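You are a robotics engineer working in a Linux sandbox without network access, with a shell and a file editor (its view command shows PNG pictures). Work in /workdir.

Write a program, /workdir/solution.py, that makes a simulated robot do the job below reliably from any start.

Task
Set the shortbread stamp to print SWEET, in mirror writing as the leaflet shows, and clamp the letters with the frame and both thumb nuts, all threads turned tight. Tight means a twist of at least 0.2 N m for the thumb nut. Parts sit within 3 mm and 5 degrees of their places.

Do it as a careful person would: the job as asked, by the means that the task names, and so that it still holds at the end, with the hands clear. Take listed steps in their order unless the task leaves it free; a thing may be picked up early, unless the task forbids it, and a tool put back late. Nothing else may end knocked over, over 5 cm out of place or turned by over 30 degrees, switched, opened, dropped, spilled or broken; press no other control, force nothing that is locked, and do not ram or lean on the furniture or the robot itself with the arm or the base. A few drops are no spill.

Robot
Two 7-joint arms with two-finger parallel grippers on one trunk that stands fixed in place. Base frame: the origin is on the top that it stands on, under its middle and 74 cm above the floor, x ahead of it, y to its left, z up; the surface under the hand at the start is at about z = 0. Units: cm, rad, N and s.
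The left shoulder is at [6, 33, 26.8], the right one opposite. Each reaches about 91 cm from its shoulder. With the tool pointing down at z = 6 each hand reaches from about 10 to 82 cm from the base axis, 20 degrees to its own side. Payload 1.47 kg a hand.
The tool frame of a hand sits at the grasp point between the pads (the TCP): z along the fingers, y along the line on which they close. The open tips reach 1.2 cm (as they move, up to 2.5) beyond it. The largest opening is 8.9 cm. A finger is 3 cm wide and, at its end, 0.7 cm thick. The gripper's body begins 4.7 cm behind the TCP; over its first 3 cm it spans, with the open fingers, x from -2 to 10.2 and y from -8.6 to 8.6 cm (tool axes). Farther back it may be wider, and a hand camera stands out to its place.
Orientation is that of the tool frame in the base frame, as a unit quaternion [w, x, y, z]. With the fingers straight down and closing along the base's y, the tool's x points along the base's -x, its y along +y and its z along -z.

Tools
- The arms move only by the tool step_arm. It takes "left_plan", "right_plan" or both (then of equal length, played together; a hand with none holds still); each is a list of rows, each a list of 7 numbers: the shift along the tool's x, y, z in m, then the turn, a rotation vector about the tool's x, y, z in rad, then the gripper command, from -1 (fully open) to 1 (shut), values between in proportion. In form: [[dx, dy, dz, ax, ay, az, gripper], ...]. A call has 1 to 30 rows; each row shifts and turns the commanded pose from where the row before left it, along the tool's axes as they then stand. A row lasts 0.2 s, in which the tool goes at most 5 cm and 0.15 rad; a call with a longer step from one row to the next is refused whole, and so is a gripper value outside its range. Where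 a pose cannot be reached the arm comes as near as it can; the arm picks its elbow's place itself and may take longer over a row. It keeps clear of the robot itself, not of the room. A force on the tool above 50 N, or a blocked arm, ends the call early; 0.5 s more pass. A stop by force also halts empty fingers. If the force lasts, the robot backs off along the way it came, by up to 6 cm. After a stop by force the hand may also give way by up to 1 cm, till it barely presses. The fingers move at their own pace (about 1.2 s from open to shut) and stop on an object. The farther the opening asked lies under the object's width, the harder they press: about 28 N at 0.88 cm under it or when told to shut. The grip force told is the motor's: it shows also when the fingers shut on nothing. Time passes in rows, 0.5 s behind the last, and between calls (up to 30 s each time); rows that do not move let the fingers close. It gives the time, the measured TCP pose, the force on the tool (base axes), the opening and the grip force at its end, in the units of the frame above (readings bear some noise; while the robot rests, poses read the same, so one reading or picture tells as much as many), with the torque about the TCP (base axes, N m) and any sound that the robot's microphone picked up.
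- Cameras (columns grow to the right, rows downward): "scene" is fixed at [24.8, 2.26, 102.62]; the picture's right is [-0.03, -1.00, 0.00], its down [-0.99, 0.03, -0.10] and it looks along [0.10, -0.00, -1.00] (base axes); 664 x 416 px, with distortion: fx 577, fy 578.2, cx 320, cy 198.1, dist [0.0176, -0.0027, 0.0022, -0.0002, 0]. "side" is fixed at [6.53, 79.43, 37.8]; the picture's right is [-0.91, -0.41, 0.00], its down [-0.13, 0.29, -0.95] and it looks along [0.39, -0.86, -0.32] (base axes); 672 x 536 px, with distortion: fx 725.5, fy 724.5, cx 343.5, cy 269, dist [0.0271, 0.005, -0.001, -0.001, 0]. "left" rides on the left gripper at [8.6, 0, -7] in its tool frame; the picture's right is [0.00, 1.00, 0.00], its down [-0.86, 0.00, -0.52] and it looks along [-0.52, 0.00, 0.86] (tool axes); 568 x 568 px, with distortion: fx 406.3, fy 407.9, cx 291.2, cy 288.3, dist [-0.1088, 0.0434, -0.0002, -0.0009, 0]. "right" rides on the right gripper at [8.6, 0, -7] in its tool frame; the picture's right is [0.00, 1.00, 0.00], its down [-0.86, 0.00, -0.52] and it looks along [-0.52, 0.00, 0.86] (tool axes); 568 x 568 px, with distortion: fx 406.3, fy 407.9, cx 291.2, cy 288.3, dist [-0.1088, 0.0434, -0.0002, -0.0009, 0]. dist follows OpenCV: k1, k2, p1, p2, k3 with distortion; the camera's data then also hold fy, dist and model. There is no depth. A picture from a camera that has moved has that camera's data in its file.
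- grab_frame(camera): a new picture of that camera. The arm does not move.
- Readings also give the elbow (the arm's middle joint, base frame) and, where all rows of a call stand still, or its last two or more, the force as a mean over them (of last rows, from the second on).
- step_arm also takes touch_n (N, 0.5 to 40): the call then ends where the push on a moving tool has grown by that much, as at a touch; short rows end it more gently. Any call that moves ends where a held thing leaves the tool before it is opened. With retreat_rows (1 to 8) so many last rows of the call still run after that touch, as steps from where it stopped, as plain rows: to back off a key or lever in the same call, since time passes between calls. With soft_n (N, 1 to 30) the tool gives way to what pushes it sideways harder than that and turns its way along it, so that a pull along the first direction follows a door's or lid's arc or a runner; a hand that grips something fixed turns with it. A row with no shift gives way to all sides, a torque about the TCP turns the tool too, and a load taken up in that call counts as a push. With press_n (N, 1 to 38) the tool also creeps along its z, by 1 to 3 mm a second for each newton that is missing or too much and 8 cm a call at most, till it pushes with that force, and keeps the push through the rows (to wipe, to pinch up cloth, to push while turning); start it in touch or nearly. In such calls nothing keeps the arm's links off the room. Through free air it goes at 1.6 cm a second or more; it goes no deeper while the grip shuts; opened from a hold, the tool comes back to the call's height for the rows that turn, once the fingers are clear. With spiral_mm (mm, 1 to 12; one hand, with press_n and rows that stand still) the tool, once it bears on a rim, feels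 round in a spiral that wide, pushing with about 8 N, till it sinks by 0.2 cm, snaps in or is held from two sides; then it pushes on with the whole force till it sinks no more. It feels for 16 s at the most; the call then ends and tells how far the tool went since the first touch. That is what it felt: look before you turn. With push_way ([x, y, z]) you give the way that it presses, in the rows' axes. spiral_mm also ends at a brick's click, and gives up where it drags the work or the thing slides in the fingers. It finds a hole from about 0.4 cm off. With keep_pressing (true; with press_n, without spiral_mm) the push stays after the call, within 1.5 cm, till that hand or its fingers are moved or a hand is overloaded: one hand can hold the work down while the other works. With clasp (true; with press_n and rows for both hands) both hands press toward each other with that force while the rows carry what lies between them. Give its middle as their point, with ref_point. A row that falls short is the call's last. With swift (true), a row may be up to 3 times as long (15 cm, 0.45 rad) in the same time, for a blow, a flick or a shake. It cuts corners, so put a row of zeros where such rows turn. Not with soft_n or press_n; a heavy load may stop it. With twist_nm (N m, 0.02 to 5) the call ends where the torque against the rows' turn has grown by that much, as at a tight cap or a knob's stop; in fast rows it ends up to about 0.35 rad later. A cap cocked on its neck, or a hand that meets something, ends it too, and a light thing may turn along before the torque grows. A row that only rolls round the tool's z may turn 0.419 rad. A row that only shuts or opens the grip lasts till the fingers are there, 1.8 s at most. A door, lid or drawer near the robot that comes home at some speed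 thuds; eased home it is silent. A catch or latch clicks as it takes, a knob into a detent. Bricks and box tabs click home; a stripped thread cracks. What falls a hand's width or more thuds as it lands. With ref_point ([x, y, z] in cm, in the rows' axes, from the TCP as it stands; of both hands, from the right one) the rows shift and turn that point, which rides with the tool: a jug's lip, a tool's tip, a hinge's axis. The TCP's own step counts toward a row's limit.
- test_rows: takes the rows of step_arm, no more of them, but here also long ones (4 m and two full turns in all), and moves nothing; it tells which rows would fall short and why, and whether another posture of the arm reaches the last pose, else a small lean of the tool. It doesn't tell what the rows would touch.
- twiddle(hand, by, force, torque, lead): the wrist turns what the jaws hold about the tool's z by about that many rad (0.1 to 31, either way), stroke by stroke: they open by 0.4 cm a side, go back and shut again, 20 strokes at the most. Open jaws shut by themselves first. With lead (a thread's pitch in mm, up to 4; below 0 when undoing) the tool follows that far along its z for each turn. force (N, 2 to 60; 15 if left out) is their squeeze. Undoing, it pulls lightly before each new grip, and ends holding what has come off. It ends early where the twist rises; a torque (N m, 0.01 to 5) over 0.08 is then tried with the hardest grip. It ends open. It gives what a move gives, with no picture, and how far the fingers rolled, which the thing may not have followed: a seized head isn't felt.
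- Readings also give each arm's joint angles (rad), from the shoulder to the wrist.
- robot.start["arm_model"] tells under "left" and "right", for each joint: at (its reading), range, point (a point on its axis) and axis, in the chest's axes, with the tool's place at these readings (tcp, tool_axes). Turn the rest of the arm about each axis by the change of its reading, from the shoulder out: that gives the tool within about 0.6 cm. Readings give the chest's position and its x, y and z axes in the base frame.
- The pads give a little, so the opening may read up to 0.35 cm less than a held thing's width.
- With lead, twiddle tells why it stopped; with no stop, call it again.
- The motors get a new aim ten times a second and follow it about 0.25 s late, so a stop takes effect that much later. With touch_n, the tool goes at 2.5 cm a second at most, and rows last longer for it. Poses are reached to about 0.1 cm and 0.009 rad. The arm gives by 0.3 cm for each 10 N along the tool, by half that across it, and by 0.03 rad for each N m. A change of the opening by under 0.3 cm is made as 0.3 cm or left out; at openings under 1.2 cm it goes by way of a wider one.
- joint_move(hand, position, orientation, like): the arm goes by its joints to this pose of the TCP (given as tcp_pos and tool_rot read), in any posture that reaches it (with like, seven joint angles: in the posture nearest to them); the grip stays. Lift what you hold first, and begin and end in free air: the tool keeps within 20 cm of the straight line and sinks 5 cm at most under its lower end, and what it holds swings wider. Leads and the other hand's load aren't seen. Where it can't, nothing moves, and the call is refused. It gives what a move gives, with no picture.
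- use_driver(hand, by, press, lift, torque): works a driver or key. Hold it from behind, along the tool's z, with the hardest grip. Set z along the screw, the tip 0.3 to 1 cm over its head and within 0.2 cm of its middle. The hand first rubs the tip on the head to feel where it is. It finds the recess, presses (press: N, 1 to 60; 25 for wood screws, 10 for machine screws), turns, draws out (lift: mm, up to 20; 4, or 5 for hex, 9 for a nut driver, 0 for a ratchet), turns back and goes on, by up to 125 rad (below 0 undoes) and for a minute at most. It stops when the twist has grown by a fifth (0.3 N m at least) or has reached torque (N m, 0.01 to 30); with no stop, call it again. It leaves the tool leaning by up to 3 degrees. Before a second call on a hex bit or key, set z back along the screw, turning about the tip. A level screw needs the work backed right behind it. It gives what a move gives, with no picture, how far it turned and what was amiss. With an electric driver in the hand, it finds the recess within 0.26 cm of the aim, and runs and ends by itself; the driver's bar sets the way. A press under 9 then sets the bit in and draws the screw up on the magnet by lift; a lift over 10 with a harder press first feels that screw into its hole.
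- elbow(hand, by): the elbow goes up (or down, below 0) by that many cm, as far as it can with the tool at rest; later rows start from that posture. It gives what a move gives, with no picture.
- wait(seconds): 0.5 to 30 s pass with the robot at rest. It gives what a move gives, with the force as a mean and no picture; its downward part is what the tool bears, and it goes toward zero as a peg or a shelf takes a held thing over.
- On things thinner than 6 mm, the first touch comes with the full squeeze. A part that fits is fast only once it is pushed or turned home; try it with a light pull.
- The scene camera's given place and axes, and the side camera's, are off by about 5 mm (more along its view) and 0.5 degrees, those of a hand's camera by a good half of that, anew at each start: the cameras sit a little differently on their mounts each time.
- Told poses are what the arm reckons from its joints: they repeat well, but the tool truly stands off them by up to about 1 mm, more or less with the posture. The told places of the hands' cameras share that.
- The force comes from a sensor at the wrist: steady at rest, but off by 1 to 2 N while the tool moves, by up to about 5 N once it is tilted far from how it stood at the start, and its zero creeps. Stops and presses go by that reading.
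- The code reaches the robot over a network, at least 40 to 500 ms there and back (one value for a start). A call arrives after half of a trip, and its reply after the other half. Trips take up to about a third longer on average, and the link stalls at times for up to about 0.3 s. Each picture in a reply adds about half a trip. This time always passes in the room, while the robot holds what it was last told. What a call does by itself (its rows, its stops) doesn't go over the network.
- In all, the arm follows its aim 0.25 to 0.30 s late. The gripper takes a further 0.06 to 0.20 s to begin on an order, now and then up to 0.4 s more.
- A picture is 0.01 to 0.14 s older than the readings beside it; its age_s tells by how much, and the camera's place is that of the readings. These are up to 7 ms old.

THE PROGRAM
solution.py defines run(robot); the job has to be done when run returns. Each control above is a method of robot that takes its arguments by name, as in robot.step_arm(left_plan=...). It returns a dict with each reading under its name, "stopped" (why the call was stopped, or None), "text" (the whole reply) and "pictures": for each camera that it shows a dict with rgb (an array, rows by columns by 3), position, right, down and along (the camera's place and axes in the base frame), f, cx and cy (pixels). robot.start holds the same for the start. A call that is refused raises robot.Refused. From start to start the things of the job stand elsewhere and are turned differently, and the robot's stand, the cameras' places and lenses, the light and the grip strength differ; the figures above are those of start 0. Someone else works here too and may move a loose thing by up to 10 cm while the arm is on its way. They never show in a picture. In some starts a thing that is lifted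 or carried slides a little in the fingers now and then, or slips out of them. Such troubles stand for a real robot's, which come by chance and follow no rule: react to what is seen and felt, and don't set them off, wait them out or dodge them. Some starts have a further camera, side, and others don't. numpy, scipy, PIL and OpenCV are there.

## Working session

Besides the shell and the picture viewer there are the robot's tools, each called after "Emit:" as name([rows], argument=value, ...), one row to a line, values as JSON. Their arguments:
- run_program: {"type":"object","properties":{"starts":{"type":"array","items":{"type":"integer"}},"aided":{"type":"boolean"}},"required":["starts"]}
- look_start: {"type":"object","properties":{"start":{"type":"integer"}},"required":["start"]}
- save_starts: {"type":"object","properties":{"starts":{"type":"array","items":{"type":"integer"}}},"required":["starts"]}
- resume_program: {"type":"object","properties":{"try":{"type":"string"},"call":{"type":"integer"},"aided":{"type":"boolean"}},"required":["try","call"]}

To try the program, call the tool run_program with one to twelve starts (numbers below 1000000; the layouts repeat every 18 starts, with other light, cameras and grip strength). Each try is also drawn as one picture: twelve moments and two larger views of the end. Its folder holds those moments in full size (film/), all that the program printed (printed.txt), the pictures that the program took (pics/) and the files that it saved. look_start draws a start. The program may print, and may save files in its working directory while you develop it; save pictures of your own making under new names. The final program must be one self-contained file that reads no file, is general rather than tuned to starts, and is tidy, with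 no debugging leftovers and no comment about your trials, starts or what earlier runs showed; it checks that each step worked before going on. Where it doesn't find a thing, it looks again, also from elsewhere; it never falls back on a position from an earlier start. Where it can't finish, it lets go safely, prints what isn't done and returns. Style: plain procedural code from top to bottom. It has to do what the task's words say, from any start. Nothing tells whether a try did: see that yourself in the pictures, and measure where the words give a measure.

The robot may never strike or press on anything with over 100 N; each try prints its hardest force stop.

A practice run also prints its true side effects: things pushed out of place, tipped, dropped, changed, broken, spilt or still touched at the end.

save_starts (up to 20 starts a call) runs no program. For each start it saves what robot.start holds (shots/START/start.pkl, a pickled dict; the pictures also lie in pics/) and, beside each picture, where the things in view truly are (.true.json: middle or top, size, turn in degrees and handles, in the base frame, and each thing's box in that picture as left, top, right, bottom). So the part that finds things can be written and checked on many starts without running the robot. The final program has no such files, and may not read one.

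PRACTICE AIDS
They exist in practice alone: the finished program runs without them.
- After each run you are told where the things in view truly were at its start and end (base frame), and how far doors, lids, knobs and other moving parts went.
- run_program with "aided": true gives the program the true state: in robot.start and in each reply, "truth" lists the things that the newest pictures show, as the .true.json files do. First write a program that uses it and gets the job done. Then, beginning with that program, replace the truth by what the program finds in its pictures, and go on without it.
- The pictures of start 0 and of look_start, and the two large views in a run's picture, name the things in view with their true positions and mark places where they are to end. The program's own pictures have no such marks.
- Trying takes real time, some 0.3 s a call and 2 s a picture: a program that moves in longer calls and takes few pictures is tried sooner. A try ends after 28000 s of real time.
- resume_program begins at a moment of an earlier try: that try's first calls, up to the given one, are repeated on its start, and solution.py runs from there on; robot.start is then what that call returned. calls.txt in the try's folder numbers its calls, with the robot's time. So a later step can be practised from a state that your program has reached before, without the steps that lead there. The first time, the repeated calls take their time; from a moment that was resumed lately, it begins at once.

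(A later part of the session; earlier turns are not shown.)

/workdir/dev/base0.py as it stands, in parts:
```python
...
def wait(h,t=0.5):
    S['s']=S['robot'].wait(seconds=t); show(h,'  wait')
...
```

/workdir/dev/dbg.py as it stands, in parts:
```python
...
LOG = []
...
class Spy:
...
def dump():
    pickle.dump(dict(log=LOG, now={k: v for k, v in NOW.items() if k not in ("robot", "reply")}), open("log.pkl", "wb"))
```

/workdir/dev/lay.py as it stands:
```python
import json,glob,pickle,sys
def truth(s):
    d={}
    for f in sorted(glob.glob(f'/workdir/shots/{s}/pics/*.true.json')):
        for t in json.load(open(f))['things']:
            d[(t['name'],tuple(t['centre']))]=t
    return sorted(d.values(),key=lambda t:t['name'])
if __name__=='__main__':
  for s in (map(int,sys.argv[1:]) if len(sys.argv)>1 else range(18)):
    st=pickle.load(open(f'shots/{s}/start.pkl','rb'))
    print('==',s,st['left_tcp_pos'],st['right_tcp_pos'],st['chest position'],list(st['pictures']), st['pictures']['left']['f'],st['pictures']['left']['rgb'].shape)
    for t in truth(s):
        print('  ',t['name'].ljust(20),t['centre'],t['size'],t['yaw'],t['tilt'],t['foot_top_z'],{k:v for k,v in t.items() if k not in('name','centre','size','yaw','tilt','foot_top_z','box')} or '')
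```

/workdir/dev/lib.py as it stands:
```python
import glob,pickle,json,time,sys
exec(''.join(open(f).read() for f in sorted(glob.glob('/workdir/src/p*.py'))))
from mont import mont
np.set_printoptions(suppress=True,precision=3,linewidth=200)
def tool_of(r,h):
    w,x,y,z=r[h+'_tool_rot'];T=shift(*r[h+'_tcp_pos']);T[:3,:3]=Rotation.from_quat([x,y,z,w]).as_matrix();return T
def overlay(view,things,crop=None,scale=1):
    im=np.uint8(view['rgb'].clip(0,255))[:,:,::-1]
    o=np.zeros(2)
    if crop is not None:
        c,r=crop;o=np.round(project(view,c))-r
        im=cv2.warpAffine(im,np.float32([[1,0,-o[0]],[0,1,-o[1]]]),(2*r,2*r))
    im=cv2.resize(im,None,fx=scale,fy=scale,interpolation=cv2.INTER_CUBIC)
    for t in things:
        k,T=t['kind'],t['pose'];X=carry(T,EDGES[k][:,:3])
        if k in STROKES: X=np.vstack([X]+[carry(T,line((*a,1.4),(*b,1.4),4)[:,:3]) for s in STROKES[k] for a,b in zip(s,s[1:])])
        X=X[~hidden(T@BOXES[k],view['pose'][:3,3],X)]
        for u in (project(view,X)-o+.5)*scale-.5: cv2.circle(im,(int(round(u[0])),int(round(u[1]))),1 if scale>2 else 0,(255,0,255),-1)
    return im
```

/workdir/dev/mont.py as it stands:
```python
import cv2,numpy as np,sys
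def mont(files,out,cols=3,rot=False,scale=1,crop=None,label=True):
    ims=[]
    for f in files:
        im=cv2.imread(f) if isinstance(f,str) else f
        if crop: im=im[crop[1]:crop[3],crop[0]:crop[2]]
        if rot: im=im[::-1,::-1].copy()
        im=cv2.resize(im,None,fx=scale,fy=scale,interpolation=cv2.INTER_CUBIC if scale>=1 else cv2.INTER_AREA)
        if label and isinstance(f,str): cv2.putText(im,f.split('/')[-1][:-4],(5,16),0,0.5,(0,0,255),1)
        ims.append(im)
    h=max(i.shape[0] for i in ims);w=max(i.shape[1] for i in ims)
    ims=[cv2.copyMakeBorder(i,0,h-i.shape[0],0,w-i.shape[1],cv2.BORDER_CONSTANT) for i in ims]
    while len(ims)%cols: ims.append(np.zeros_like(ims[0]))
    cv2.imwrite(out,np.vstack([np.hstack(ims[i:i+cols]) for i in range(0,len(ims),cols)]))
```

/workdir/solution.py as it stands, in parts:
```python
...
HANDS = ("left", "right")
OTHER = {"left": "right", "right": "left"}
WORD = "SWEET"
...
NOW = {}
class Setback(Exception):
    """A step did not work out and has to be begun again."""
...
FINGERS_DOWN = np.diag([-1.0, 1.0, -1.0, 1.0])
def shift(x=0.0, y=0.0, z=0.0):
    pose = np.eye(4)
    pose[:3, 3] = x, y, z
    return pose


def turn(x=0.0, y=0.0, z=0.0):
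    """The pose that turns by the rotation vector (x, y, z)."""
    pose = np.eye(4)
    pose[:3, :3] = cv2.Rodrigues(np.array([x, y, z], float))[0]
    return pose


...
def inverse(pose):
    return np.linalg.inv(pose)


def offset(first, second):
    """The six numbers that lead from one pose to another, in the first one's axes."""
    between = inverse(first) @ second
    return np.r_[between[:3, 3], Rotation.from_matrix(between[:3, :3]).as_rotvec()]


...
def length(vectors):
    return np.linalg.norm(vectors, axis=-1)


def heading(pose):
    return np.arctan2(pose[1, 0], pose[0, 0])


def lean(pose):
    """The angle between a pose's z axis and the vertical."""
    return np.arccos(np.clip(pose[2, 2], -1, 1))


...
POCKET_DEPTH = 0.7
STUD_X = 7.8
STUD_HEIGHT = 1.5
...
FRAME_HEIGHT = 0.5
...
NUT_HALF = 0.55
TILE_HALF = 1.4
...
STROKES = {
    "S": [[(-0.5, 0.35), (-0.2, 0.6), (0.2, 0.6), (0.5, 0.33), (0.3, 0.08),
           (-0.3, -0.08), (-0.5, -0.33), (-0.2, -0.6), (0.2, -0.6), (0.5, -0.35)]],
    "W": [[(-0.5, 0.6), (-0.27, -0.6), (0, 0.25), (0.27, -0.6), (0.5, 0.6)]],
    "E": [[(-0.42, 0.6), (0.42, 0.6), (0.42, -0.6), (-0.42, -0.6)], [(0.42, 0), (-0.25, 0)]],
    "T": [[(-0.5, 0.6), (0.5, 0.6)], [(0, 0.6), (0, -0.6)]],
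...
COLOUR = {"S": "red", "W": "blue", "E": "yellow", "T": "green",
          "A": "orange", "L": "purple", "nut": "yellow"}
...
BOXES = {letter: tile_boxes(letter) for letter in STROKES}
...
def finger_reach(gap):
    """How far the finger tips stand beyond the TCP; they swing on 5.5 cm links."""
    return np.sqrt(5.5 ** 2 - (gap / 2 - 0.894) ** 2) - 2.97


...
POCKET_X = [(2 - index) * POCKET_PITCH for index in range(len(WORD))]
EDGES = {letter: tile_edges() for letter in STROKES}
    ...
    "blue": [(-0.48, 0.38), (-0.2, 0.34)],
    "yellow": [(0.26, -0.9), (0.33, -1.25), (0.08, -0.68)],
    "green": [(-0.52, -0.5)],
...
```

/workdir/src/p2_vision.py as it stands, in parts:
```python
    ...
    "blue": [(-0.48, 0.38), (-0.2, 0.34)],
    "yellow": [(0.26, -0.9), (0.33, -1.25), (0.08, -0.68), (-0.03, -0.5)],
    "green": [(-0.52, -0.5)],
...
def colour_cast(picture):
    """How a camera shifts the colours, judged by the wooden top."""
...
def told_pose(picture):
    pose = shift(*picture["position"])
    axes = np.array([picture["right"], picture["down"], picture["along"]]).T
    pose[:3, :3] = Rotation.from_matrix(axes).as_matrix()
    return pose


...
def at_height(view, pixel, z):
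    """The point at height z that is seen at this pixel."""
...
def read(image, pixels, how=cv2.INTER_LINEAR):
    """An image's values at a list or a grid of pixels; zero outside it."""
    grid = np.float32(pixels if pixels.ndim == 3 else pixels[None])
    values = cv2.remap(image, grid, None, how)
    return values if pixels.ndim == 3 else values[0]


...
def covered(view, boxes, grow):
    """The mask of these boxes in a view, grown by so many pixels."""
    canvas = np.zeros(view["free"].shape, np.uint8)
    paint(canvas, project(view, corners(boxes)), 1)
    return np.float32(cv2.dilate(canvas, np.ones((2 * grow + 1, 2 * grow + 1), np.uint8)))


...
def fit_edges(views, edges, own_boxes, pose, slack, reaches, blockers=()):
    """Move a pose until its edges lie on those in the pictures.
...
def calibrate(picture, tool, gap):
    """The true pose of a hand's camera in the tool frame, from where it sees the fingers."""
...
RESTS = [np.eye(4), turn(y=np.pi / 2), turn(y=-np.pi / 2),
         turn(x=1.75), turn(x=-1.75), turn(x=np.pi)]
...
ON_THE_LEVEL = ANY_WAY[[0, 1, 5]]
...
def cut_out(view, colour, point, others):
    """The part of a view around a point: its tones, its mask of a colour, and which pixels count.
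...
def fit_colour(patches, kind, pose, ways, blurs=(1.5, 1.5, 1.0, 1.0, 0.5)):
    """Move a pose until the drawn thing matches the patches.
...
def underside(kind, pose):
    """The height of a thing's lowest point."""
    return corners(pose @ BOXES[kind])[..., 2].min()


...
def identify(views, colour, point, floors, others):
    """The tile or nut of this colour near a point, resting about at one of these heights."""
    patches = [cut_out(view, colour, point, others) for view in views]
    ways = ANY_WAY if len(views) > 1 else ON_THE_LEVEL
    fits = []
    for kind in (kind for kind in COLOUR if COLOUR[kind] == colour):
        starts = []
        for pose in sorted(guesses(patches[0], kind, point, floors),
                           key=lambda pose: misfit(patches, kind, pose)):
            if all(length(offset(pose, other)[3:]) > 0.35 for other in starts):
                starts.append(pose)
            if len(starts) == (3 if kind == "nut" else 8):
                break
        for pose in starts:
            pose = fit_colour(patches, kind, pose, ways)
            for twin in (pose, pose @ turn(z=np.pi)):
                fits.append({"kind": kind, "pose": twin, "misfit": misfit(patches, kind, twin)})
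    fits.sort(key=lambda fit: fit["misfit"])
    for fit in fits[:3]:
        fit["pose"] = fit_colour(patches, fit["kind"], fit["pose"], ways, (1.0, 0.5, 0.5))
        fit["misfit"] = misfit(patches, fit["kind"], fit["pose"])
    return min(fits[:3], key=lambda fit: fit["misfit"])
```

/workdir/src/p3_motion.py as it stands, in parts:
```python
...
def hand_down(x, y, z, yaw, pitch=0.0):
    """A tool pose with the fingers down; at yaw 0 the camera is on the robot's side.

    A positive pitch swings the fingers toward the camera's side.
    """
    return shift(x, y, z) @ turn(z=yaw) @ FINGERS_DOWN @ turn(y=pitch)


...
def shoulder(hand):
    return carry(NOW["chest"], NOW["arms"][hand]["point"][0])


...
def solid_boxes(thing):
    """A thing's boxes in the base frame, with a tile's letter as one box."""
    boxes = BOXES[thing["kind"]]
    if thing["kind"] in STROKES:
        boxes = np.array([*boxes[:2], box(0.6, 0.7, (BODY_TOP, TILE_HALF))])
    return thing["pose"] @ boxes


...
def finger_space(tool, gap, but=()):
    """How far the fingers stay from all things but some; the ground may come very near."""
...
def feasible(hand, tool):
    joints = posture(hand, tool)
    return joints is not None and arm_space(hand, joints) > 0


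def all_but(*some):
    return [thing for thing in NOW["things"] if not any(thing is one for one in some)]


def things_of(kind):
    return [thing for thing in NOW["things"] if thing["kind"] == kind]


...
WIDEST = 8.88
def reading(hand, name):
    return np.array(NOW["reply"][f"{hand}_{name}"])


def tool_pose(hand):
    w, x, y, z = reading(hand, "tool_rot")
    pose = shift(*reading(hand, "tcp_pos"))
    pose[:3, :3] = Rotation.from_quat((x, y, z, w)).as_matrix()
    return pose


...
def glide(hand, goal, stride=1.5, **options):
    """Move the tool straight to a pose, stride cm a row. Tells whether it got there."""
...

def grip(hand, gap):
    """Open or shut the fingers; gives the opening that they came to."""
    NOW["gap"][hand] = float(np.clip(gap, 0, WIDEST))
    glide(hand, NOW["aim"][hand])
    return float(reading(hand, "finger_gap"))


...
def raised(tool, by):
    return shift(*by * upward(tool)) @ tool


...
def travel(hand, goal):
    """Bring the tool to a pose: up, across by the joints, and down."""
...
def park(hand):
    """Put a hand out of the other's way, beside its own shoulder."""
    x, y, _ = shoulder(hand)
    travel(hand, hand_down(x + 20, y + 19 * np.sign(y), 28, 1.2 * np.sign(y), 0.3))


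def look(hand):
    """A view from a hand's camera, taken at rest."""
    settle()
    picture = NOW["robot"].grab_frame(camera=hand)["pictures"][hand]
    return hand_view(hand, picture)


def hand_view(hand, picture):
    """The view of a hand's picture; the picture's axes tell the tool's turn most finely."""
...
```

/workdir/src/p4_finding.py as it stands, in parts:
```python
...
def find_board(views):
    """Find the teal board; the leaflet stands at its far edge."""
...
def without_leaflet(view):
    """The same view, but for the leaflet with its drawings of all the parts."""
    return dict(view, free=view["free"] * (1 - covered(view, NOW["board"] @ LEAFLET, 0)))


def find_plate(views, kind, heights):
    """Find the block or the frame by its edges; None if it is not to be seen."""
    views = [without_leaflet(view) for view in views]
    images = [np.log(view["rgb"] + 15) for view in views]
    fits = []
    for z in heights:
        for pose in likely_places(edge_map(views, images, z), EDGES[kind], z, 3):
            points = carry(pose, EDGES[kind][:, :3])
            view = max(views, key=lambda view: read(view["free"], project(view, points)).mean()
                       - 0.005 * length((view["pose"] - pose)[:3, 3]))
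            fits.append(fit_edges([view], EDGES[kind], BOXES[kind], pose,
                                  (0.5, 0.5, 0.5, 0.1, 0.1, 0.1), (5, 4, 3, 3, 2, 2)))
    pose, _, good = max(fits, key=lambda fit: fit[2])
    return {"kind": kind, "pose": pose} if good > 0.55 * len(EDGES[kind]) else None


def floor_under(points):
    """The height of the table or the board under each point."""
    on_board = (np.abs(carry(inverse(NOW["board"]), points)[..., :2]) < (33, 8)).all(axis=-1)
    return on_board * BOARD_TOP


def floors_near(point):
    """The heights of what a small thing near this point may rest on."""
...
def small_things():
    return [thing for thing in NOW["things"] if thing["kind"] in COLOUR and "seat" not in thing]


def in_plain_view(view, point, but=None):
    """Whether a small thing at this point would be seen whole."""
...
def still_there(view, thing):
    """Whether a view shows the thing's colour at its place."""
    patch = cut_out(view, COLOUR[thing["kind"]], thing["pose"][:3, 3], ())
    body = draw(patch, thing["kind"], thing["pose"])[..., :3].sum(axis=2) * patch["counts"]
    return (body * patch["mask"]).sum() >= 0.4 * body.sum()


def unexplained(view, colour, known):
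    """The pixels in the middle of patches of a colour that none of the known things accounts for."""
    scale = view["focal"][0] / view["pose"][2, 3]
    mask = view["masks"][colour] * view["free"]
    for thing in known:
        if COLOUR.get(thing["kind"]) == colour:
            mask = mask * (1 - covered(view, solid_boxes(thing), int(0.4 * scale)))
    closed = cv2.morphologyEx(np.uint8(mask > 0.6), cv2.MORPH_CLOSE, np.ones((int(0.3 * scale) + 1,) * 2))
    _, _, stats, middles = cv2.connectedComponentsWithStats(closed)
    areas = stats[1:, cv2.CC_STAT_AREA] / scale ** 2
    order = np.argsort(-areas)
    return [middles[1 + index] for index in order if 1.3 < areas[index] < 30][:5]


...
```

```bash
cd /workdir && python - <<'E'
p='src/p2_vision.py';s=open(p).read()
s=s.replace(''', (0.08, -0.68), (-0.03, -0.5)]''',''', (0.08, -0.68)]''')
open(p,'w').write(s)
p='src/p4_finding.py';s=open(p).read()
s=s.replace('''    fits = []
    for z in heights:
        for pose''','''    for z in heights:
        fits = []
        for pose''').replace('''    pose, _, good = max(fits, key=lambda fit: fit[2])
    return {"kind": kind, "pose": pose} if good > 0.55 * len(EDGES[kind]) else None
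''','''        pose, _, good = max(fits, key=lambda fit: fit[2])
        if good > 0.65 * len(EDGES[kind]):
            return {"kind": kind, "pose": pose}
    return None
''')
s=s[:s.index("def unexplained")]+'''def unexplained(view, known):
    """Colour and middle pixel of the patches that no known thing accounts for, largest first."""
    scale = view["focal"][0] / view["pose"][2, 3]
    open_to = view["free"]
    for thing in known:
        if thing["kind"] in COLOUR:
            open_to = open_to * (1 - covered(view, solid_boxes(thing), int(0.25 * scale)))
    patches = []
    for colour in sorted(set(COLOUR.values())):
        mask = cv2.morphologyEx(np.uint8(view["masks"][colour] * open_to > 0.6), cv2.MORPH_CLOSE,
                                np.ones((int(0.3 * scale) + 1,) * 2))
        _, _, stats, middles = cv2.connectedComponentsWithStats(mask)
        patches += [(area, colour, tuple(middle)) for area, middle
                    in zip(stats[1:, cv2.CC_STAT_AREA] / scale ** 2, middles[1:]) if 1.3 < area < 30]
    return [patch[1:] for patch in sorted(patches, reverse=True)[:15]]


def notice(view):
    """Forget the tiles and nuts that have gone from a view and take note of new ones."""
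    view = without_leaflet(view)
    for thing in small_things():
        if in_plain_view(view, thing["pose"][:3, 3], thing) and not still_there(view, thing):
            NOW["things"] = all_but(thing)
    held = [dict(thing, pose=NOW["aim"][hand] @ thing["pose"])
            for hand, thing in NOW["held"].items() if thing]
    for colour, pixel in unexplained(view, NOW["things"] + held):
        floors = floors_near(at_height(view, pixel, 2.0))
        point = at_height(view, pixel, floors[-1] + 1.0)
        if in_plain_view(view, point):
            thing = identify([view], colour, point, floors, NOW["things"] + held)
            if thing["misfit"] < 0.5:
                NOW["things"].append(thing)


def hands_for(point):
    """Both hands, the nearer one first."""
    return sorted(HANDS, key=lambda hand: length((shoulder(hand) - point)[:2]))


def look_at(point, distance, sides=(0,)):
    """Views from above a point, one for each sideways shift; none if no hand gets there."""
    swivel = 0.5 * np.sin(2.4 * NOW["setbacks"])
    for pitch, hand, yaw in itertools.product((0.4, 0.0), hands_for(point), (0, 0.8, -0.8, 1.6, -1.6)):
        tools = [hand_down(*point, yaw + swivel, pitch)
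                 @ shift(0.39 * distance - 8.6, side, 7 - 0.92 * distance) for side in sides]
        if all(feasible(hand, tool) and finger_space(tool, WIDEST) > 0.7 for tool in tools):
            park(OTHER[hand])
            grip(hand, WIDEST)
            views = []
            for tool in tools:
                travel(hand, tool)
                views.append(look(hand))
            return views
    return []


def survey(wide):
    """Look over the top and find the board and all the loose parts afresh."""
    rows = (41, 20, 62) if wide else (41,)
    aside = 8 * np.sin(1.7 * NOW["setbacks"])
    views = [view for y in (46, 23, 0, -23, -46) for x in rows
             for view in look_at(np.array([x, y + aside, 0]), 40)]
    if not views:
        raise Setback("no hand gets over the top")
    if not NOW["board found"]:
        find_board(views)
        NOW["board found"] = True
    NOW["things"] = [thing for thing in NOW["things"] if "seat" in thing or thing["kind"] == "block"]
    if len(NOW["things"]) < 2:
        block = find_plate(views, "block", (3.2, 2.4))
        NOW["things"] = [block] if block else []
    if not things_of("frame"):
        frame = find_plate(views, "frame", (2.5, 1.3, 0.5, 3.7))
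        NOW["things"] += [frame] if frame else []
    for view in views:
        notice(view)


def come_to_rest(kind, pose):
    """The pose of resting on the table or the board that a measured pose comes close to, if any."""
    for rest in RESTS:
        between = pose @ inverse(rest)
        level = shift(*pose[:2, 3]) @ turn(z=heading(between)) @ rest
        level[2, 3] = floor_under(pose[:3, 3]) + ROUNDING.get(kind, 0) - underside(kind, level)
        if lean(between) < 0.17 and abs(level[2, 3] - pose[2, 3]) < 0.25:
            return level
    return None


def inspect(point):
    """Look closely, from two sides, at the tiles and nuts around a point."""
    views = look_at(point, 19, (-6, 6))
    for view in views:
        notice(view)
    for thing in small_things():
        middle, colour = thing["pose"][:3, 3], COLOUR[thing["kind"]]
        if length((middle - point)[:2]) > 6:
            continue
        if views:
            thing.update(identify(views, colour, middle, floors_near(middle), all_but(thing)))
        if not views or thing["misfit"] > 0.5:
            NOW["things"] = all_but(thing)
            continue
        thing["inspected"] = True
        level = come_to_rest(thing["kind"], thing["pose"])
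        if level is not None:
            patches = [cut_out(view, colour, level[:3, 3], all_but(thing)) for view in views]
            thing["pose"] = fit_colour(patches, thing["kind"], level, ON_THE_LEVEL)
'''
s=s.replace("ROUNDING.get(kind, 0)","0.04 * (kind in STROKES)")
open(p,'w').write(s)
p='src/p3_motion.py';s=open(p).read()
s=s.replace('''    NOW["gap"][hand] = float(np.clip(gap, 0, WIDEST))
    glide(hand, NOW["aim"][hand])
''','''    if gap != NOW["gap"][hand]:
        NOW["gap"][hand] = gap
        glide(hand, NOW["aim"][hand])
''')
s=s.replace('''def grip(hand, gap):''','''def trim(hand, goal):
    """Move to a pose nearby and take out what the arm falls short of it."""
    glide(hand, goal, 0.7)
    for _ in range(3):
        miss = (goal - tool_pose(hand))[:3, 3]
        if not 0.018 < length(miss) < 0.3:
            break
        glide(hand, shift(*miss) @ NOW["aim"][hand])


def grip(hand, gap):''')
open(p,'w').write(s)
E
cat > dev/x1.py <<'E'

np.set_printoptions(suppress=True,precision=3,linewidth=200)
def begin(robot):
    s=robot.start
    chest=shift(*s['chest position']); chest[:3,:3]=np.transpose(s['chest axes'])
    NOW.update(robot=robot,reply=s,arms=s['arm_model'],chest=chest,things=[],held=dict.fromkeys(HANDS),gap=dict.fromkeys(HANDS,WIDEST),setbacks=0)
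    NOW['aim']={h:tool_pose(h) for h in HANDS}
    NOW['told mount']={h:inverse(tool_pose(h))@told_pose(s['pictures'][h]) for h in HANDS}
    NOW['mount']={h:calibrate(s['pictures'][h],tool_pose(h),WIDEST)[0] for h in HANDS}
    NOW['cast']={h:colour_cast(s['pictures'][h]) for h in HANDS}
    NOW['board']=shift(300)@turn(z=-np.pi/2);NOW['board found']=False
def D(o): return o*(1,1,1,57.3,57.3,57.3)
def hold_of(width,x,depth): return shift(x,0,finger_reach(width)-depth)@FINGERS_DOWN
def tag(t,**k): LOG[-1].update(tag=t,things=[dict(x) for x in NOW['things']],held=dict(NOW['held']),**k)
def take(hand,thing,hold,width):
    tool=thing['pose']@inverse(hold);k=thing['kind']
    park(OTHER[hand]);grip(hand,width+1.4);travel(hand,raised(tool,3.5));v=look(hand);tag('hover '+k)
    if k in COLOUR:
        p=fit_colour([cut_out(v,COLOUR[k],thing['pose'][:3,3],all_but(thing))],k,thing['pose'],ON_THE_LEVEL[:2 if k=='nut' else 3])
    else: p=thing['pose']
    q,sh,n=fit_edges([v],EDGES[k],BOXES[k],p,(.2,.2,1e-3,1e-5,1e-5,.05 if k!='nut' else 1e-5),(4,3,2,2) if k in COLOUR else (12,8,4,2,2))
    print(k,'hover',D(offset(thing['pose'],p)),D(offset(thing['pose'],q)),round(sh,2),n)
    tool=q@inverse(hold);glide(hand,raised(tool,2.5));print(glide(hand,tool,.3,touch_n=4));trim(hand,tool)
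    print('gap',grip(hand,width-1.0),reading(hand,'grasp_force'),reading(hand,'wrist_force'),D(offset(tool,tool_pose(hand))))
    NOW['things']=all_but(thing);NOW['held'][hand]=dict(kind=k,pose=hold)
    glide(hand,raised(NOW['aim'][hand],3),.6);print('gap',reading(hand,'finger_gap'))
def seat(hand,place,above,side=0):
    block=things_of('block')[0];held=NOW['held'][hand];k=held['kind']
    travel(hand,block['pose']@shift(0,side,above+.6)@place@inverse(held['pose']));v=look(hand);tag('seat '+k,place=place)
    P=v['tool']@held['pose']
    bl=np.vstack([solid_boxes(t)@np.diag([1.1,1.1,1.1,1]) for t in all_but(block)+[dict(held,pose=P)]])
    q,sh,n=fit_edges([v],EDGES['block'],BOXES['block'],block['pose'],(.3,.3,.1,.003,.003,.03),(10,6,4,2,2),bl)
    print(k,'block',D(offset(block['pose'],q)),round(sh,2),n);block['pose']=shift(*q[:3,3])@turn(z=heading(q))
    p,sh,n=fit_edges([v],EDGES[k],BOXES[k],P,(.1,.02,.02,.003,.01,.01),(6,4,3,2,2))
    print(k,'held',D(offset(P,p)),round(sh,2),n)
    held['pose']=inverse(v['tool'])@p
    goal=block['pose']@place@inverse(held['pose'])
    glide(hand,shift(z=above+.6)@goal)
    for dx,dy in ((0,0),(.07,0),(-.07,0),(0,.07),(0,-.07),(.14,0),(-.14,0)):
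        trim(hand,shift(z=above+.25)@goal@shift(dx,dy))
        glide(hand,shift(z=-above-.55)@NOW['aim'][hand],.1,touch_n=3)
        h=(tool_pose(hand)-goal)[2,3];print('  poke',dx,dy,'h',round(h,3),reading(hand,'wrist_force'),reading(hand,'ft_torque'))
        if h<.25 or k=='nut': break
        look(hand);tag('rim '+k,place=place)
    if k=='nut': return
    grip(hand,float(reading(hand,'finger_gap'))+1.0);NOW['held'][hand]=None
    NOW['things'].append(dict(kind=k,pose=block['pose']@place,seat=place))
    glide(hand,raised(NOW['aim'][hand],4),.7);look(hand);tag('after '+k)
def run(robot):
  try:
    begin(Spy(robot));survey(False)
    print([(t['kind'],t['pose'][:3,3].round(1).tolist()) for t in NOW['things']])
    for k,x in zip(WORD,POCKET_X):
        t=[t for t in small_things() if t['kind']==k][0];inspect(t['pose'][:3,3])
        t=[t for t in small_things() if t['kind']==k][0]
        print(k,t['pose'][:3,3],np.degrees([heading(t['pose']),lean(t['pose'])]),t['misfit'])
        take('left',t,hold_of(1.8,-.6,.2),1.8)
        seat('left',shift(x,0,TILE_HALF-POCKET_DEPTH),POCKET_DEPTH)
    f=things_of('frame')[0];f['pose']=shift(*f['pose'][:2,3],2.5)@turn(z=heading(f['pose']))
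    take('right',f,hold_of(4.4,0,.6),4.4);seat('right',shift(z=FRAME_HEIGHT),2.0,-4.5)
    for x,hand in ((STUD_X,'right'),):
        t=things_of('nut')[0];inspect(t['pose'][:3,3]);print(t)
        t['pose']=shift(*t['pose'][:3,3])
        take(hand,t,hold_of(2.4,0,.15),2.4);seat(hand,shift(x,0,STUD_HEIGHT+NUT_HALF-.2)@turn(z=np.pi/2),.2)
  finally: dump()
E
cat src/p*.py dev/dbg.py dev/x1.py > solution.py; python dev/lay.py 6 | cut -c1-90
```

```text
== 6 [39.62, 31.4, 34.33] [55.03, -5.11, 26.4] [-0.01, 0.0, 26.8] ['scene', 'right', 'left
   blue letter tile     [31.0, 16.3, 1.4] [1.6, 2.4, 2.8] 109.0 0 [0.0, 2.8] 
   green letter tile    [30.3, 23.9, 1.4] [1.6, 2.4, 2.8] 40.0 0 [0.0, 2.8] 
   letter frame         [50.3, -11.2, 2.3] [19.0, 4.4, 0.5] -89.0 0 [2.0, 2.5] 
   orange letter tile   [40.9, 39.2, 2.2] [1.6, 2.4, 2.8] -89.0 0 [0.8, 3.6] 
   purple letter tile   [49.5, 33.8, 2.2] [1.6, 2.4, 2.8] 1.0 0 [0.8, 3.6] 
   red letter tile      [35.9, 22.9, 1.4] [1.6, 2.4, 2.8] 176.0 0 [0.0, 2.8] 
   stamp block          [42.8, 10.2, 2.8] [19.0, 5.0, 3.9] -89.0 0 [0.8, 4.7] 
   stamp leaflet        [63.4, 10.5, 13.3] [42.0, 19.3, 26.5] -89.0 0 [0.0, 26.5] 
   teal work board      [45.8, 10.3, 1.0] [66.0, 16.0, 2.0] -89.0 0 [0.0, 2.0] 
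   thumb nut            [49.6, 10.3, 1.4] [2.6, 2.4, 1.1] 94.0 0 [0.8, 1.9] 
   thumb nut            [38.2, -15.2, 1.4] [2.6, 2.4, 1.1] -131.0 0 [0.8, 1.9] 
   yellow letter tile   [35.9, 33.8, 1.4] [1.6, 2.4, 2.8] -56.0 0 [0.0, 2.8] 
   yellow letter tile   [48.6, 52.5, 1.4] [1.6, 2.4, 2.8] 129.0 0 [0.0, 2.8] 
```

Emit:
run_program(starts=[6], aided=true)

```text
start 6: the program crashed; ended at 194 s after 117 calls; force stops 0; side effects: stamp w is still touched; picture: runs/008_start6/film.png
truly, at the start (base frame, cm): stamp block middle [42.8, 10.2, 2.8], turned -89.0 degrees; red letter tile middle [35.9, 22.9, 1.4], turned 176.0 degrees; blue letter tile middle [31.0, 16.3, 1.4], turned 109.0 degrees; yellow letter tile middle [35.9, 33.8, 1.4], turned -56.0 degrees; yellow letter tile middle [48.6, 52.5, 1.4], turned 129.0 degrees; green letter tile middle [30.3, 23.9, 1.4], turned 40.0 degrees; letter frame middle [50.3, -11.2, 2.3], turned -89.0 degrees; thumb nut middle [49.6, 10.3, 1.4], turned 94.0 degrees; thumb nut middle [38.2, -15.2, 1.4], turned -131.0 degrees; stamp leaflet middle [63.4, 10.5, 13.3], turned -89.0 degrees; teal work board middle [45.8, 10.3, 1.0], turned -89.0 degrees; orange letter tile middle [40.9, 39.2, 2.2], turned -89.0 degrees; purple letter tile middle [49.5, 33.8, 2.2], turned 1.0 degrees
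truly, at the end (base frame, cm): stamp block middle [42.8, 10.2, 2.8], turned -89.0 degrees; red letter tile middle [42.9, 6.7, 3.9], turned 91.0 degrees; blue letter tile middle [42.9, 8.2, 6.5], turned -89.0 degrees; yellow letter tile middle [35.9, 33.8, 1.4], turned -56.0 degrees; yellow letter tile middle [48.6, 52.5, 1.4], turned 129.0 degrees; green letter tile middle [30.3, 23.9, 1.4], turned 40.0 degrees; letter frame middle [50.3, -11.2, 2.3], turned -89.0 degrees; thumb nut middle [49.6, 10.3, 1.4], turned 94.0 degrees; thumb nut middle [38.2, -15.2, 1.4], turned -131.0 degrees; teal work board middle [45.8, 10.3, 1.0], turned -89.0 degrees; stamp leaflet middle [63.4, 10.5, 13.3], turned -89.0 degrees; purple letter tile middle [49.5, 33.8, 2.2], turned 1.0 degrees; orange letter tile middle [40.9, 39.2, 2.2], turned -89.0 degrees
 23.8, 1.4]), ('L', [49.5, 33.7, 2.2]), ('A', [40.8, 39.1, 2.2]), ('E', [30.2, 23.8, 1.4]), ('nut', [49.5, 10.3, 1.4]), ('S', [35.8, 22.9, 1.4]), ('W', [31.0, 16.2, 1.4]), ('nut', [38.1, -15.2, 1.8])]
S [35.87  22.924  1.4  ] [-4.988  0.   ] 0.3463333200844031
S hover [ 0.036 -0.017  0.     0.     0.    -0.896] [ 0.001 -0.017 -0.     0.    -0.     0.806] 0.85 114
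True
gap 1.79 26.6 [0.2 0.1 0. ] [-0.    -0.02  -0.07   0.115 -0.004 -0.054]
gap 1.79
S block [-0.003  0.039 -0.051  0.003  0.25  -0.029] 0.99 244
S held [-0.045  0.    -0.004  0.004 -0.116 -0.066] 0.81 29
   > 110.5 step_arm stopped in row 4 (left hand): touch
  poke 0 0 h 0.924 [ 0.   0.4 -0.2] [-0.04 -0.02  0.  ]
   > 116.5 step_arm stopped in row 4 (left hand): touch
  poke 0.07 0 h 0.834 [0.1 0.6 0. ] [-0.03  0.01 -0.01]
   > 120.8 step_arm stopped in row 4 (left hand): touch
  poke -0.07 0 h 0.924 [0.  0.2 0.3] [-0.04  0.    0.  ]
   > 126.8 step_arm stopped in row 5 (left hand): touch
  poke 0 0.07 h 0.834 [-0.2  0.6  0. ] [-0.07  0.01 -0.01]
   > 132.8 step_arm stopped in row 3 (left hand): touch
  poke 0 -0.07 h 0.884 [0.1 0.4 0.1] [-0.03  0.01  0.  ]
   > 139.0 step_arm stopped in row 5 (left hand): touch
  poke 0.14 0 h 0.774 [0.1 0.3 0.1] [-0.06  0.    0.  ]
   > 144.9 step_arm stopped in row 4 (left hand): touch
  poke -0.14 0 h 0.924 [0.  0.2 0.3] [-0.04 -0.02  0.  ]
W [31.031 16.294  1.4  ] [109.584   0.   ] 0.39018710847768057
W hover [ 0.077 -0.02   0.     0.     0.     0.498] [ 0.007 -0.019 -0.     0.    -0.    -0.299] 0.88 115
True
gap 1.79 22.9 [-0.1  0.1  0.2] [ 0.018 -0.02   0.07   0.16   0.027  0.16 ]
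gap 1.79
   > 194.2 step_arm stopped in row 2 (left hand): touch
Traceback (most recent call last):
  File "solution.py", line 1157, in run
    seat('left',shift(x,0,TILE_HALF-POCKET_DEPTH),POCKET_DEPTH)
    ~~~~^^^^^^^^^^^^^^^^^^^^^^^^^^^^^^^^^^^^^^^^^^^^^^^^^^^^^^^
  File "solution.py", line 1128, in seat
    travel(hand,block['pose']@shift(0,side,above+.6)@place@inverse(held['pose']));v=look(hand);tag('seat '+k,place=place)
    ~~~~~~^^^^^^^^^^^^^^^^^^^^^^^^^^^^^^^^^^^^^^^^^^^^^^^^^^^^^^^^^^^^^^^^^^^^^^^
  File "solution.py", line 830, in travel
    raise Setback(f"the {hand} hand was stopped on its way")
<run_path>.Setback: the left hand was stopped on its way
```

```bash
cd /workdir/dev && cat > vw.py <<'E'
from lib import *
def load(run):
    f=sorted(glob.glob(f'/workdir/runs/{run}*/log.pkl'))[-1];d=pickle.load(open(f,'rb'));NOW.update(d['now']);return d['log']
def V(l):
    NOW['reply']=l['reply'];return hand_view(l['hand'],l['picture'])
def allthings(l,v):
    return l.get('things',[])+[dict(t,pose=v['tool']@t['pose']) for h,t in l.get('held',{}).items() if t and h==l['hand']]
E
python - <<'E'
from vw import *
L=load('008');print([(i,l.get('tag')) for i,l in enumerate(L)])
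ims=[]
for l in L:
    if l.get('tag') in('seat S','rim S','after S'):
        v=V(l);ims.append(overlay(v,allthings(l,v) if l['tag']!='after S' else [],(np.array([42.85,6.6,3.4]),85),3.2))
ims=[ims[i] for i in (0,1,2,6,8)]
v=V(L[5]);ims.append(overlay(v,[],(np.array([33,22,1.4]),136),2))
mont(ims,'m1.png',cols=3)
E
```

```text
[(0, None), (1, None), (2, None), (3, None), (4, None), (5, None), (6, None), (7, 'hover S'), (8, 'seat S'), (9, 'rim S'), (10, 'rim S'), (11, 'rim S'), (12, 'rim S'), (13, 'rim S'), (14, 'rim S'), (15, 'rim S'), (16, 'after S'), (17, None), (18, None), (19, 'hover W')]
```

View /workdir/dev/m1.png

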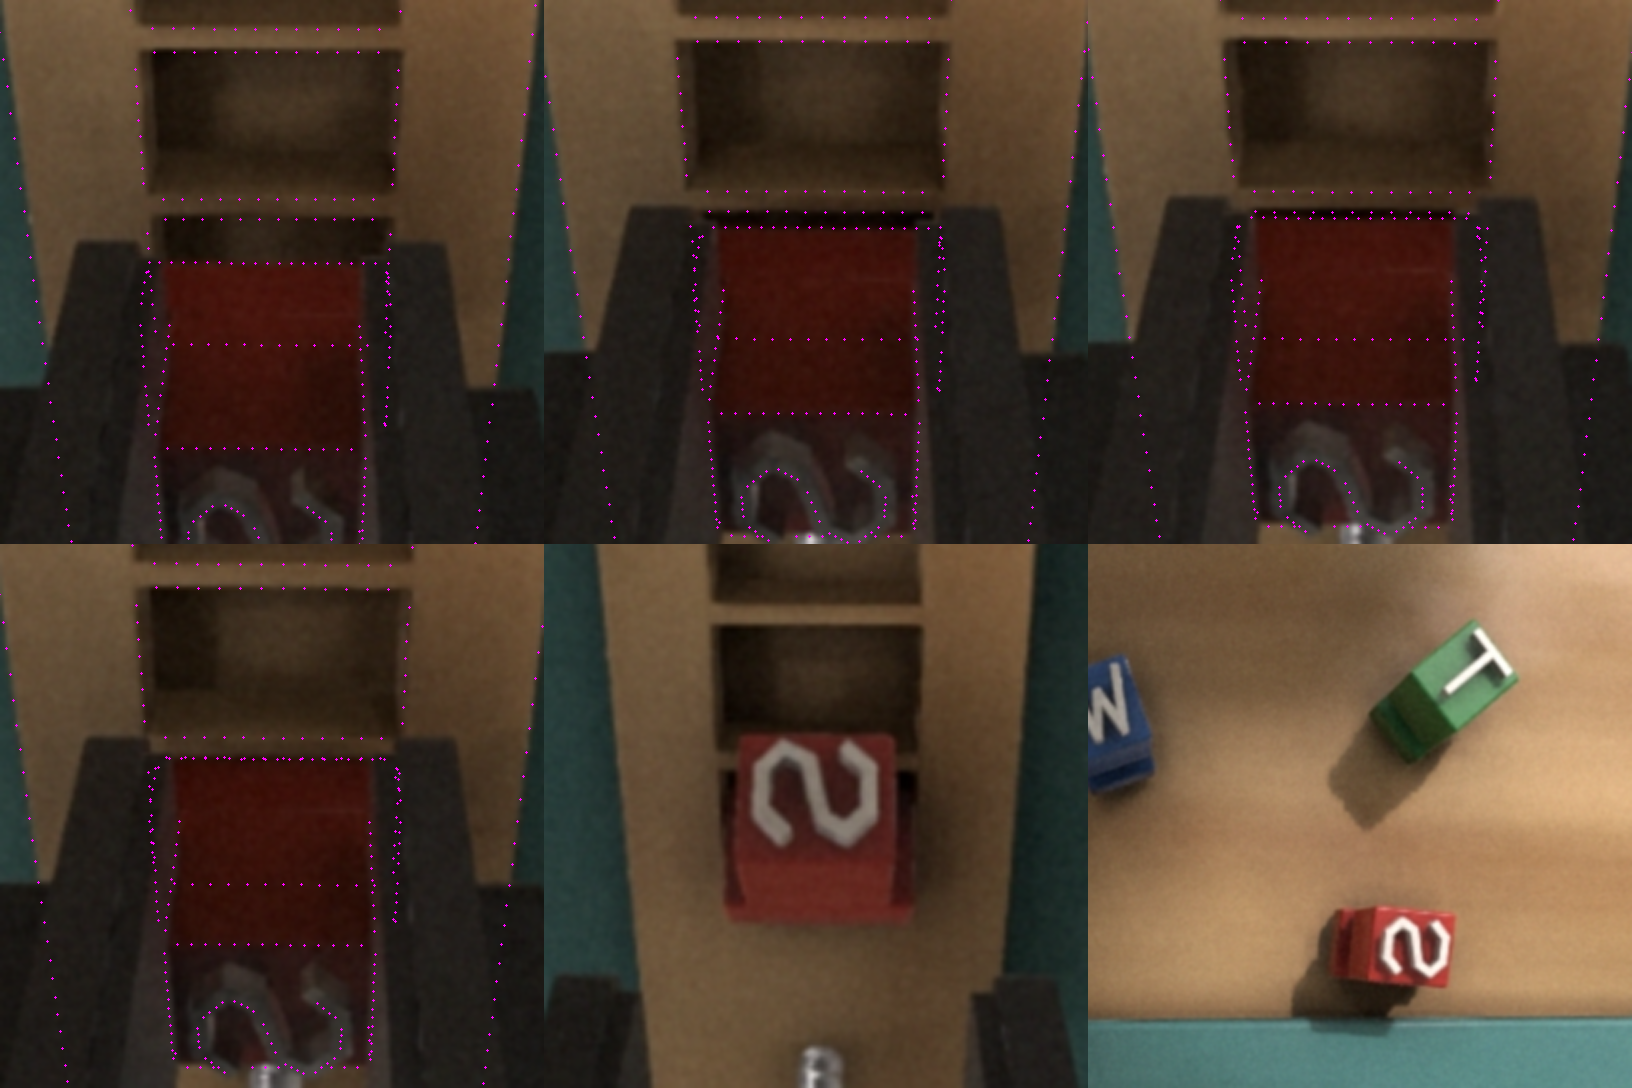

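```bash
cd /workdir/dev && python - <<'E'
from vw import *
L=load('008')
for l in L[8:16]:
    v=V(l);block=l['things'][0];held=l['held']['left'];P=v['tool']@held['pose']
    bl=solid_boxes(dict(held,pose=P))@np.diag([1.1,1.1,1.1,1])
    q,sh,n=fit_edges([v],EDGES['block'],BOXES['block'],block['pose'],(.3,.3,.1,.003,.003,.03),(10,6,4,2,2),bl)
    p,sh2,n2=fit_edges([v],EDGES['S'],BOXES['S'],P,(.1,.02,.02,.003,.01,.01),(6,4,3,2,2))
    print(l['reply']['left_tcp_pos'],'block',offset(block['pose'],q)*(1,1,1,57,57,57),'tile in pocket',offset(q@l['place'],p)*(1,1,1,57,57,57))
for l in L[8:16]: print(np.array(l['reply']['left_joint angles']),np.array(l['reply']['left_joint angles'])/(2*np.pi/4096))
E
grep -n "" /workdir/runs/008_start6/calls.txt | sed -n 45,75p | cut -c1-200
```

```text
[42.79, 6.87, 7.51] block [-0.003  0.039 -0.051  0.003  0.248 -0.028] tile in pocket [ 0.011 -0.037  1.438  0.052 -0.572 -0.028]
[42.9, 6.83, 6.99] block [-0.023  0.006  0.019  0.018  0.016  0.007] tile in pocket [ 0.045  0.055  0.904 -0.077  0.178 -0.025]
[42.81, 6.9, 6.92] block [-0.041 -0.002 -0.002  0.006  0.043 -0.012] tile in pocket [-0.014 -0.027  0.856 -0.081 -0.025 -0.062]
[42.84, 6.75, 6.99] block [-0.013 -0.007  0.007  0.005  0.047 -0.024] tile in pocket [ 0.141  0.017  0.927  0.139 -0.469  0.023]
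[42.91, 6.88, 6.91] block [-0.013  0.005  0.    -0.012  0.037 -0.003] tile in pocket [-0.105  0.065  0.845 -0.054  0.274 -0.025]
[42.8, 6.85, 6.95] block [-0.028  0.004  0.001  0.003  0.01   0.005] tile in pocket [ 0.028 -0.044  0.882 -0.082  0.15  -0.026]
[42.85, 6.93, 6.86] block [-0.004  0.006 -0.011 -0.006  0.026 -0.01 ] tile in pocket [-0.1    0.028  0.808  0.358  0.031  0.52 ]
[42.89, 6.71, 6.99] block [-0.003 -0.021  0.005 -0.019  0.021 -0.001] tile in pocket [ 0.164  0.059  0.924 -0.298 -0.298 -0.051]
[0.613 0.18  0.003 2.309 0.005 0.646 2.196] [ 399.614  117.342    1.956 1505.234    3.259  421.127 1431.569]
[ 0.618  0.201  0.002  2.297 -0.007  0.648  2.208] [ 402.873  131.032    1.304 1497.411   -4.563  422.43  1439.392]
[ 0.618  0.199  0.002  2.302 -0.007  0.644  2.208] [ 402.873  129.728    1.304 1500.671   -4.563  419.823 1439.392]
[0.614 0.195 0.003 2.307 0.005 0.632 2.197] [ 400.266  127.12     1.956 1503.93     3.259  412.    1432.221]
[ 0.616  0.202  0.002  2.299 -0.007  0.646  2.206] [ 401.57   131.684    1.304 1498.715   -4.563  421.127 1438.088]
[ 0.618  0.199  0.002  2.3   -0.007  0.646  2.21 ] [ 402.873  129.728    1.304 1499.367   -4.563  421.127 1440.696]
[ 0.618  0.197  0.     2.311 -0.009  0.63   2.217] [ 402.873  128.424    0.    1506.538   -5.867  410.696 1445.259]
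[0.613 0.202 0.005 2.295 0.007 0.648 2.196] [ 399.614  131.684    3.259 1496.107    4.563  422.43  1431.569]
45:45 107.6 s step_arm
46:46 108.4 s step_arm
47:47 109.2 s step_arm
48:48 110.5 s step_arm
49:49 111.5 s wait
50:50 111.6 s grab_frame
51:51 112.7 s step_arm
52:52 113.5 s step_arm
53:53 114.3 s step_arm
54:54 115.1 s step_arm
55:55 116.5 s step_arm
56:56 117.6 s wait
57:57 117.6 s grab_frame
58:58 118.7 s step_arm
59:59 119.5 s step_arm
60:60 120.8 s step_arm
61:61 121.9 s wait
62:62 121.9 s grab_frame
63:63 123.0 s step_arm
64:64 123.8 s step_arm
65:65 124.6 s step_arm
66:66 125.3 s step_arm
67:67 126.8 s step_arm
68:68 127.9 s wait
69:69 128.0 s grab_frame
70:70 129.0 s step_arm
71:71 129.8 s step_arm
72:72 130.8 s step_arm
73:73 131.6 s step_arm
74:74 132.8 s step_arm
75:75 133.9 s wait
```

```bash
cd /workdir && cat > solution.py <<'E'
import numpy as np
def show(t,r,h='left'):
    ex=[l for l in r["text"].split("\n") if not l.startswith(("clock", "left_", "right_", "chest", "left joints", "right joints", "taken"))]
    print(t,r['clock'],r[h+'_tcp_pos'],r[h+'_wrist_force'],r[h+'_ft_torque'],r[h+'_finger_gap'],' | '.join(ex)[:400])
def run(robot):
    g=1-0.8/4.44
    show('start',robot.start)
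    for i in range(4):
        show('down',robot.step_arm(left_plan=[[0,0,0.001,0,0,0,g]]))
    show('spiral',robot.step_arm(left_plan=[[0,0,0,0,0,0,g]]*5,press_n=6,spiral_mm=2))
    show('wait',robot.wait(seconds=.5))
    robot.grab_frame(camera='left')
    show('open',robot.step_arm(left_plan=[[0,0,0,0,0,0,1-2.8/4.44]]))
    show('up',robot.step_arm(left_plan=[[0,0,-0.01,0,0,0,1-2.8/4.44]]*3))
    robot.grab_frame(camera='left')
E
```

```text
(no output)
```

Emit:
resume_program(try="008_start6", call=47)

```text
start 6: the program ran to its end; ended at 119 s after 10 calls; force stops 0; side effects: none; picture: runs/009_start6/film.png
truly, at the start (base frame, cm): stamp block middle [42.8, 10.2, 2.8], turned -89.0 degrees; red letter tile middle [35.9, 22.9, 1.4], turned 176.0 degrees; blue letter tile middle [31.0, 16.3, 1.4], turned 109.0 degrees; yellow letter tile middle [35.9, 33.8, 1.4], turned -56.0 degrees; yellow letter tile middle [48.6, 52.5, 1.4], turned 129.0 degrees; green letter tile middle [30.3, 23.9, 1.4], turned 40.0 degrees; letter frame middle [50.3, -11.2, 2.3], turned -89.0 degrees; thumb nut middle [49.6, 10.3, 1.4], turned 94.0 degrees; thumb nut middle [38.2, -15.2, 1.4], turned -131.0 degrees; stamp leaflet middle [63.4, 10.5, 13.3], turned -89.0 degrees; teal work board middle [45.8, 10.3, 1.0], turned -89.0 degrees; orange letter tile middle [40.9, 39.2, 2.2], turned -89.0 degrees; purple letter tile middle [49.5, 33.8, 2.2], turned 1.0 degrees
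truly, at the end (base frame, cm): stamp block middle [42.8, 10.2, 2.8], turned -89.0 degrees; red letter tile middle [42.9, 6.3, 3.8], turned 91.0 degrees; blue letter tile middle [31.0, 16.3, 1.4], turned 109.0 degrees; yellow letter tile middle [35.9, 33.8, 1.4], turned -56.0 degrees; yellow letter tile middle [48.6, 52.5, 1.4], turned 129.0 degrees; green letter tile middle [30.3, 23.9, 1.4], turned 40.0 degrees; letter frame middle [50.3, -11.2, 2.3], turned -89.0 degrees; thumb nut middle [49.6, 10.3, 1.4], turned 94.0 degrees; thumb nut middle [38.2, -15.2, 1.4], turned -131.0 degrees; teal work board middle [45.8, 10.3, 1.0], turned -89.0 degrees; stamp leaflet middle [63.4, 10.5, 13.3], turned -89.0 degrees; purple letter tile middle [49.5, 33.8, 2.2], turned 1.0 degrees; orange letter tile middle [40.9, 39.2, 2.2], turned -89.0 degrees
start 109.2 [42.9, 6.8, 7.05] [-0.1, 0.4, -0.2] [-0.07, -0.02, 0.0] 1.79 
down 110.0 [42.88, 6.84, 7.0] [0.1, 0.6, 0.5] [-0.07, 0.03, 0.0] 1.79 
down 110.8 [42.89, 6.84, 6.99] [-0.4, 1.1, 2.3] [-0.06, 0.03, 0.0] 1.79 
down 111.6 [42.91, 6.86, 6.97] [-1.0, 1.9, 4.3] [-0.07, 0.05, -0.01] 1.79 
down 112.4 [42.93, 6.87, 6.95] [-2.2, 2.6, 6.5] [-0.06, 0.03, -0.03] 1.79 
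spiral 115.2 [42.84, 6.91, 6.17] [-0.1, 0.1, 0.2] [-0.03, -0.01, 0.0] 1.79 the left tool went since the first touch: [-0.08, 0.05, -0.75] | stopped in row 5 (left hand): it sank and bears again, or is held from two sides; the commanded pose is now the measured one
wait 116.3 [42.85, 6.91, 6.17] [0.0, 0.0, 0.0] [-0.02, -0.01, 0.0] 1.79 
open 117.4 [42.85, 6.91, 6.16] [0.1, 0.1, -0.3] [-0.02, 0.0, 0.0] 2.82 
up 118.6 [42.84, 6.96, 9.19] [-0.1, -0.1, -0.3] [0.0, -0.02, 0.0] 2.82
```

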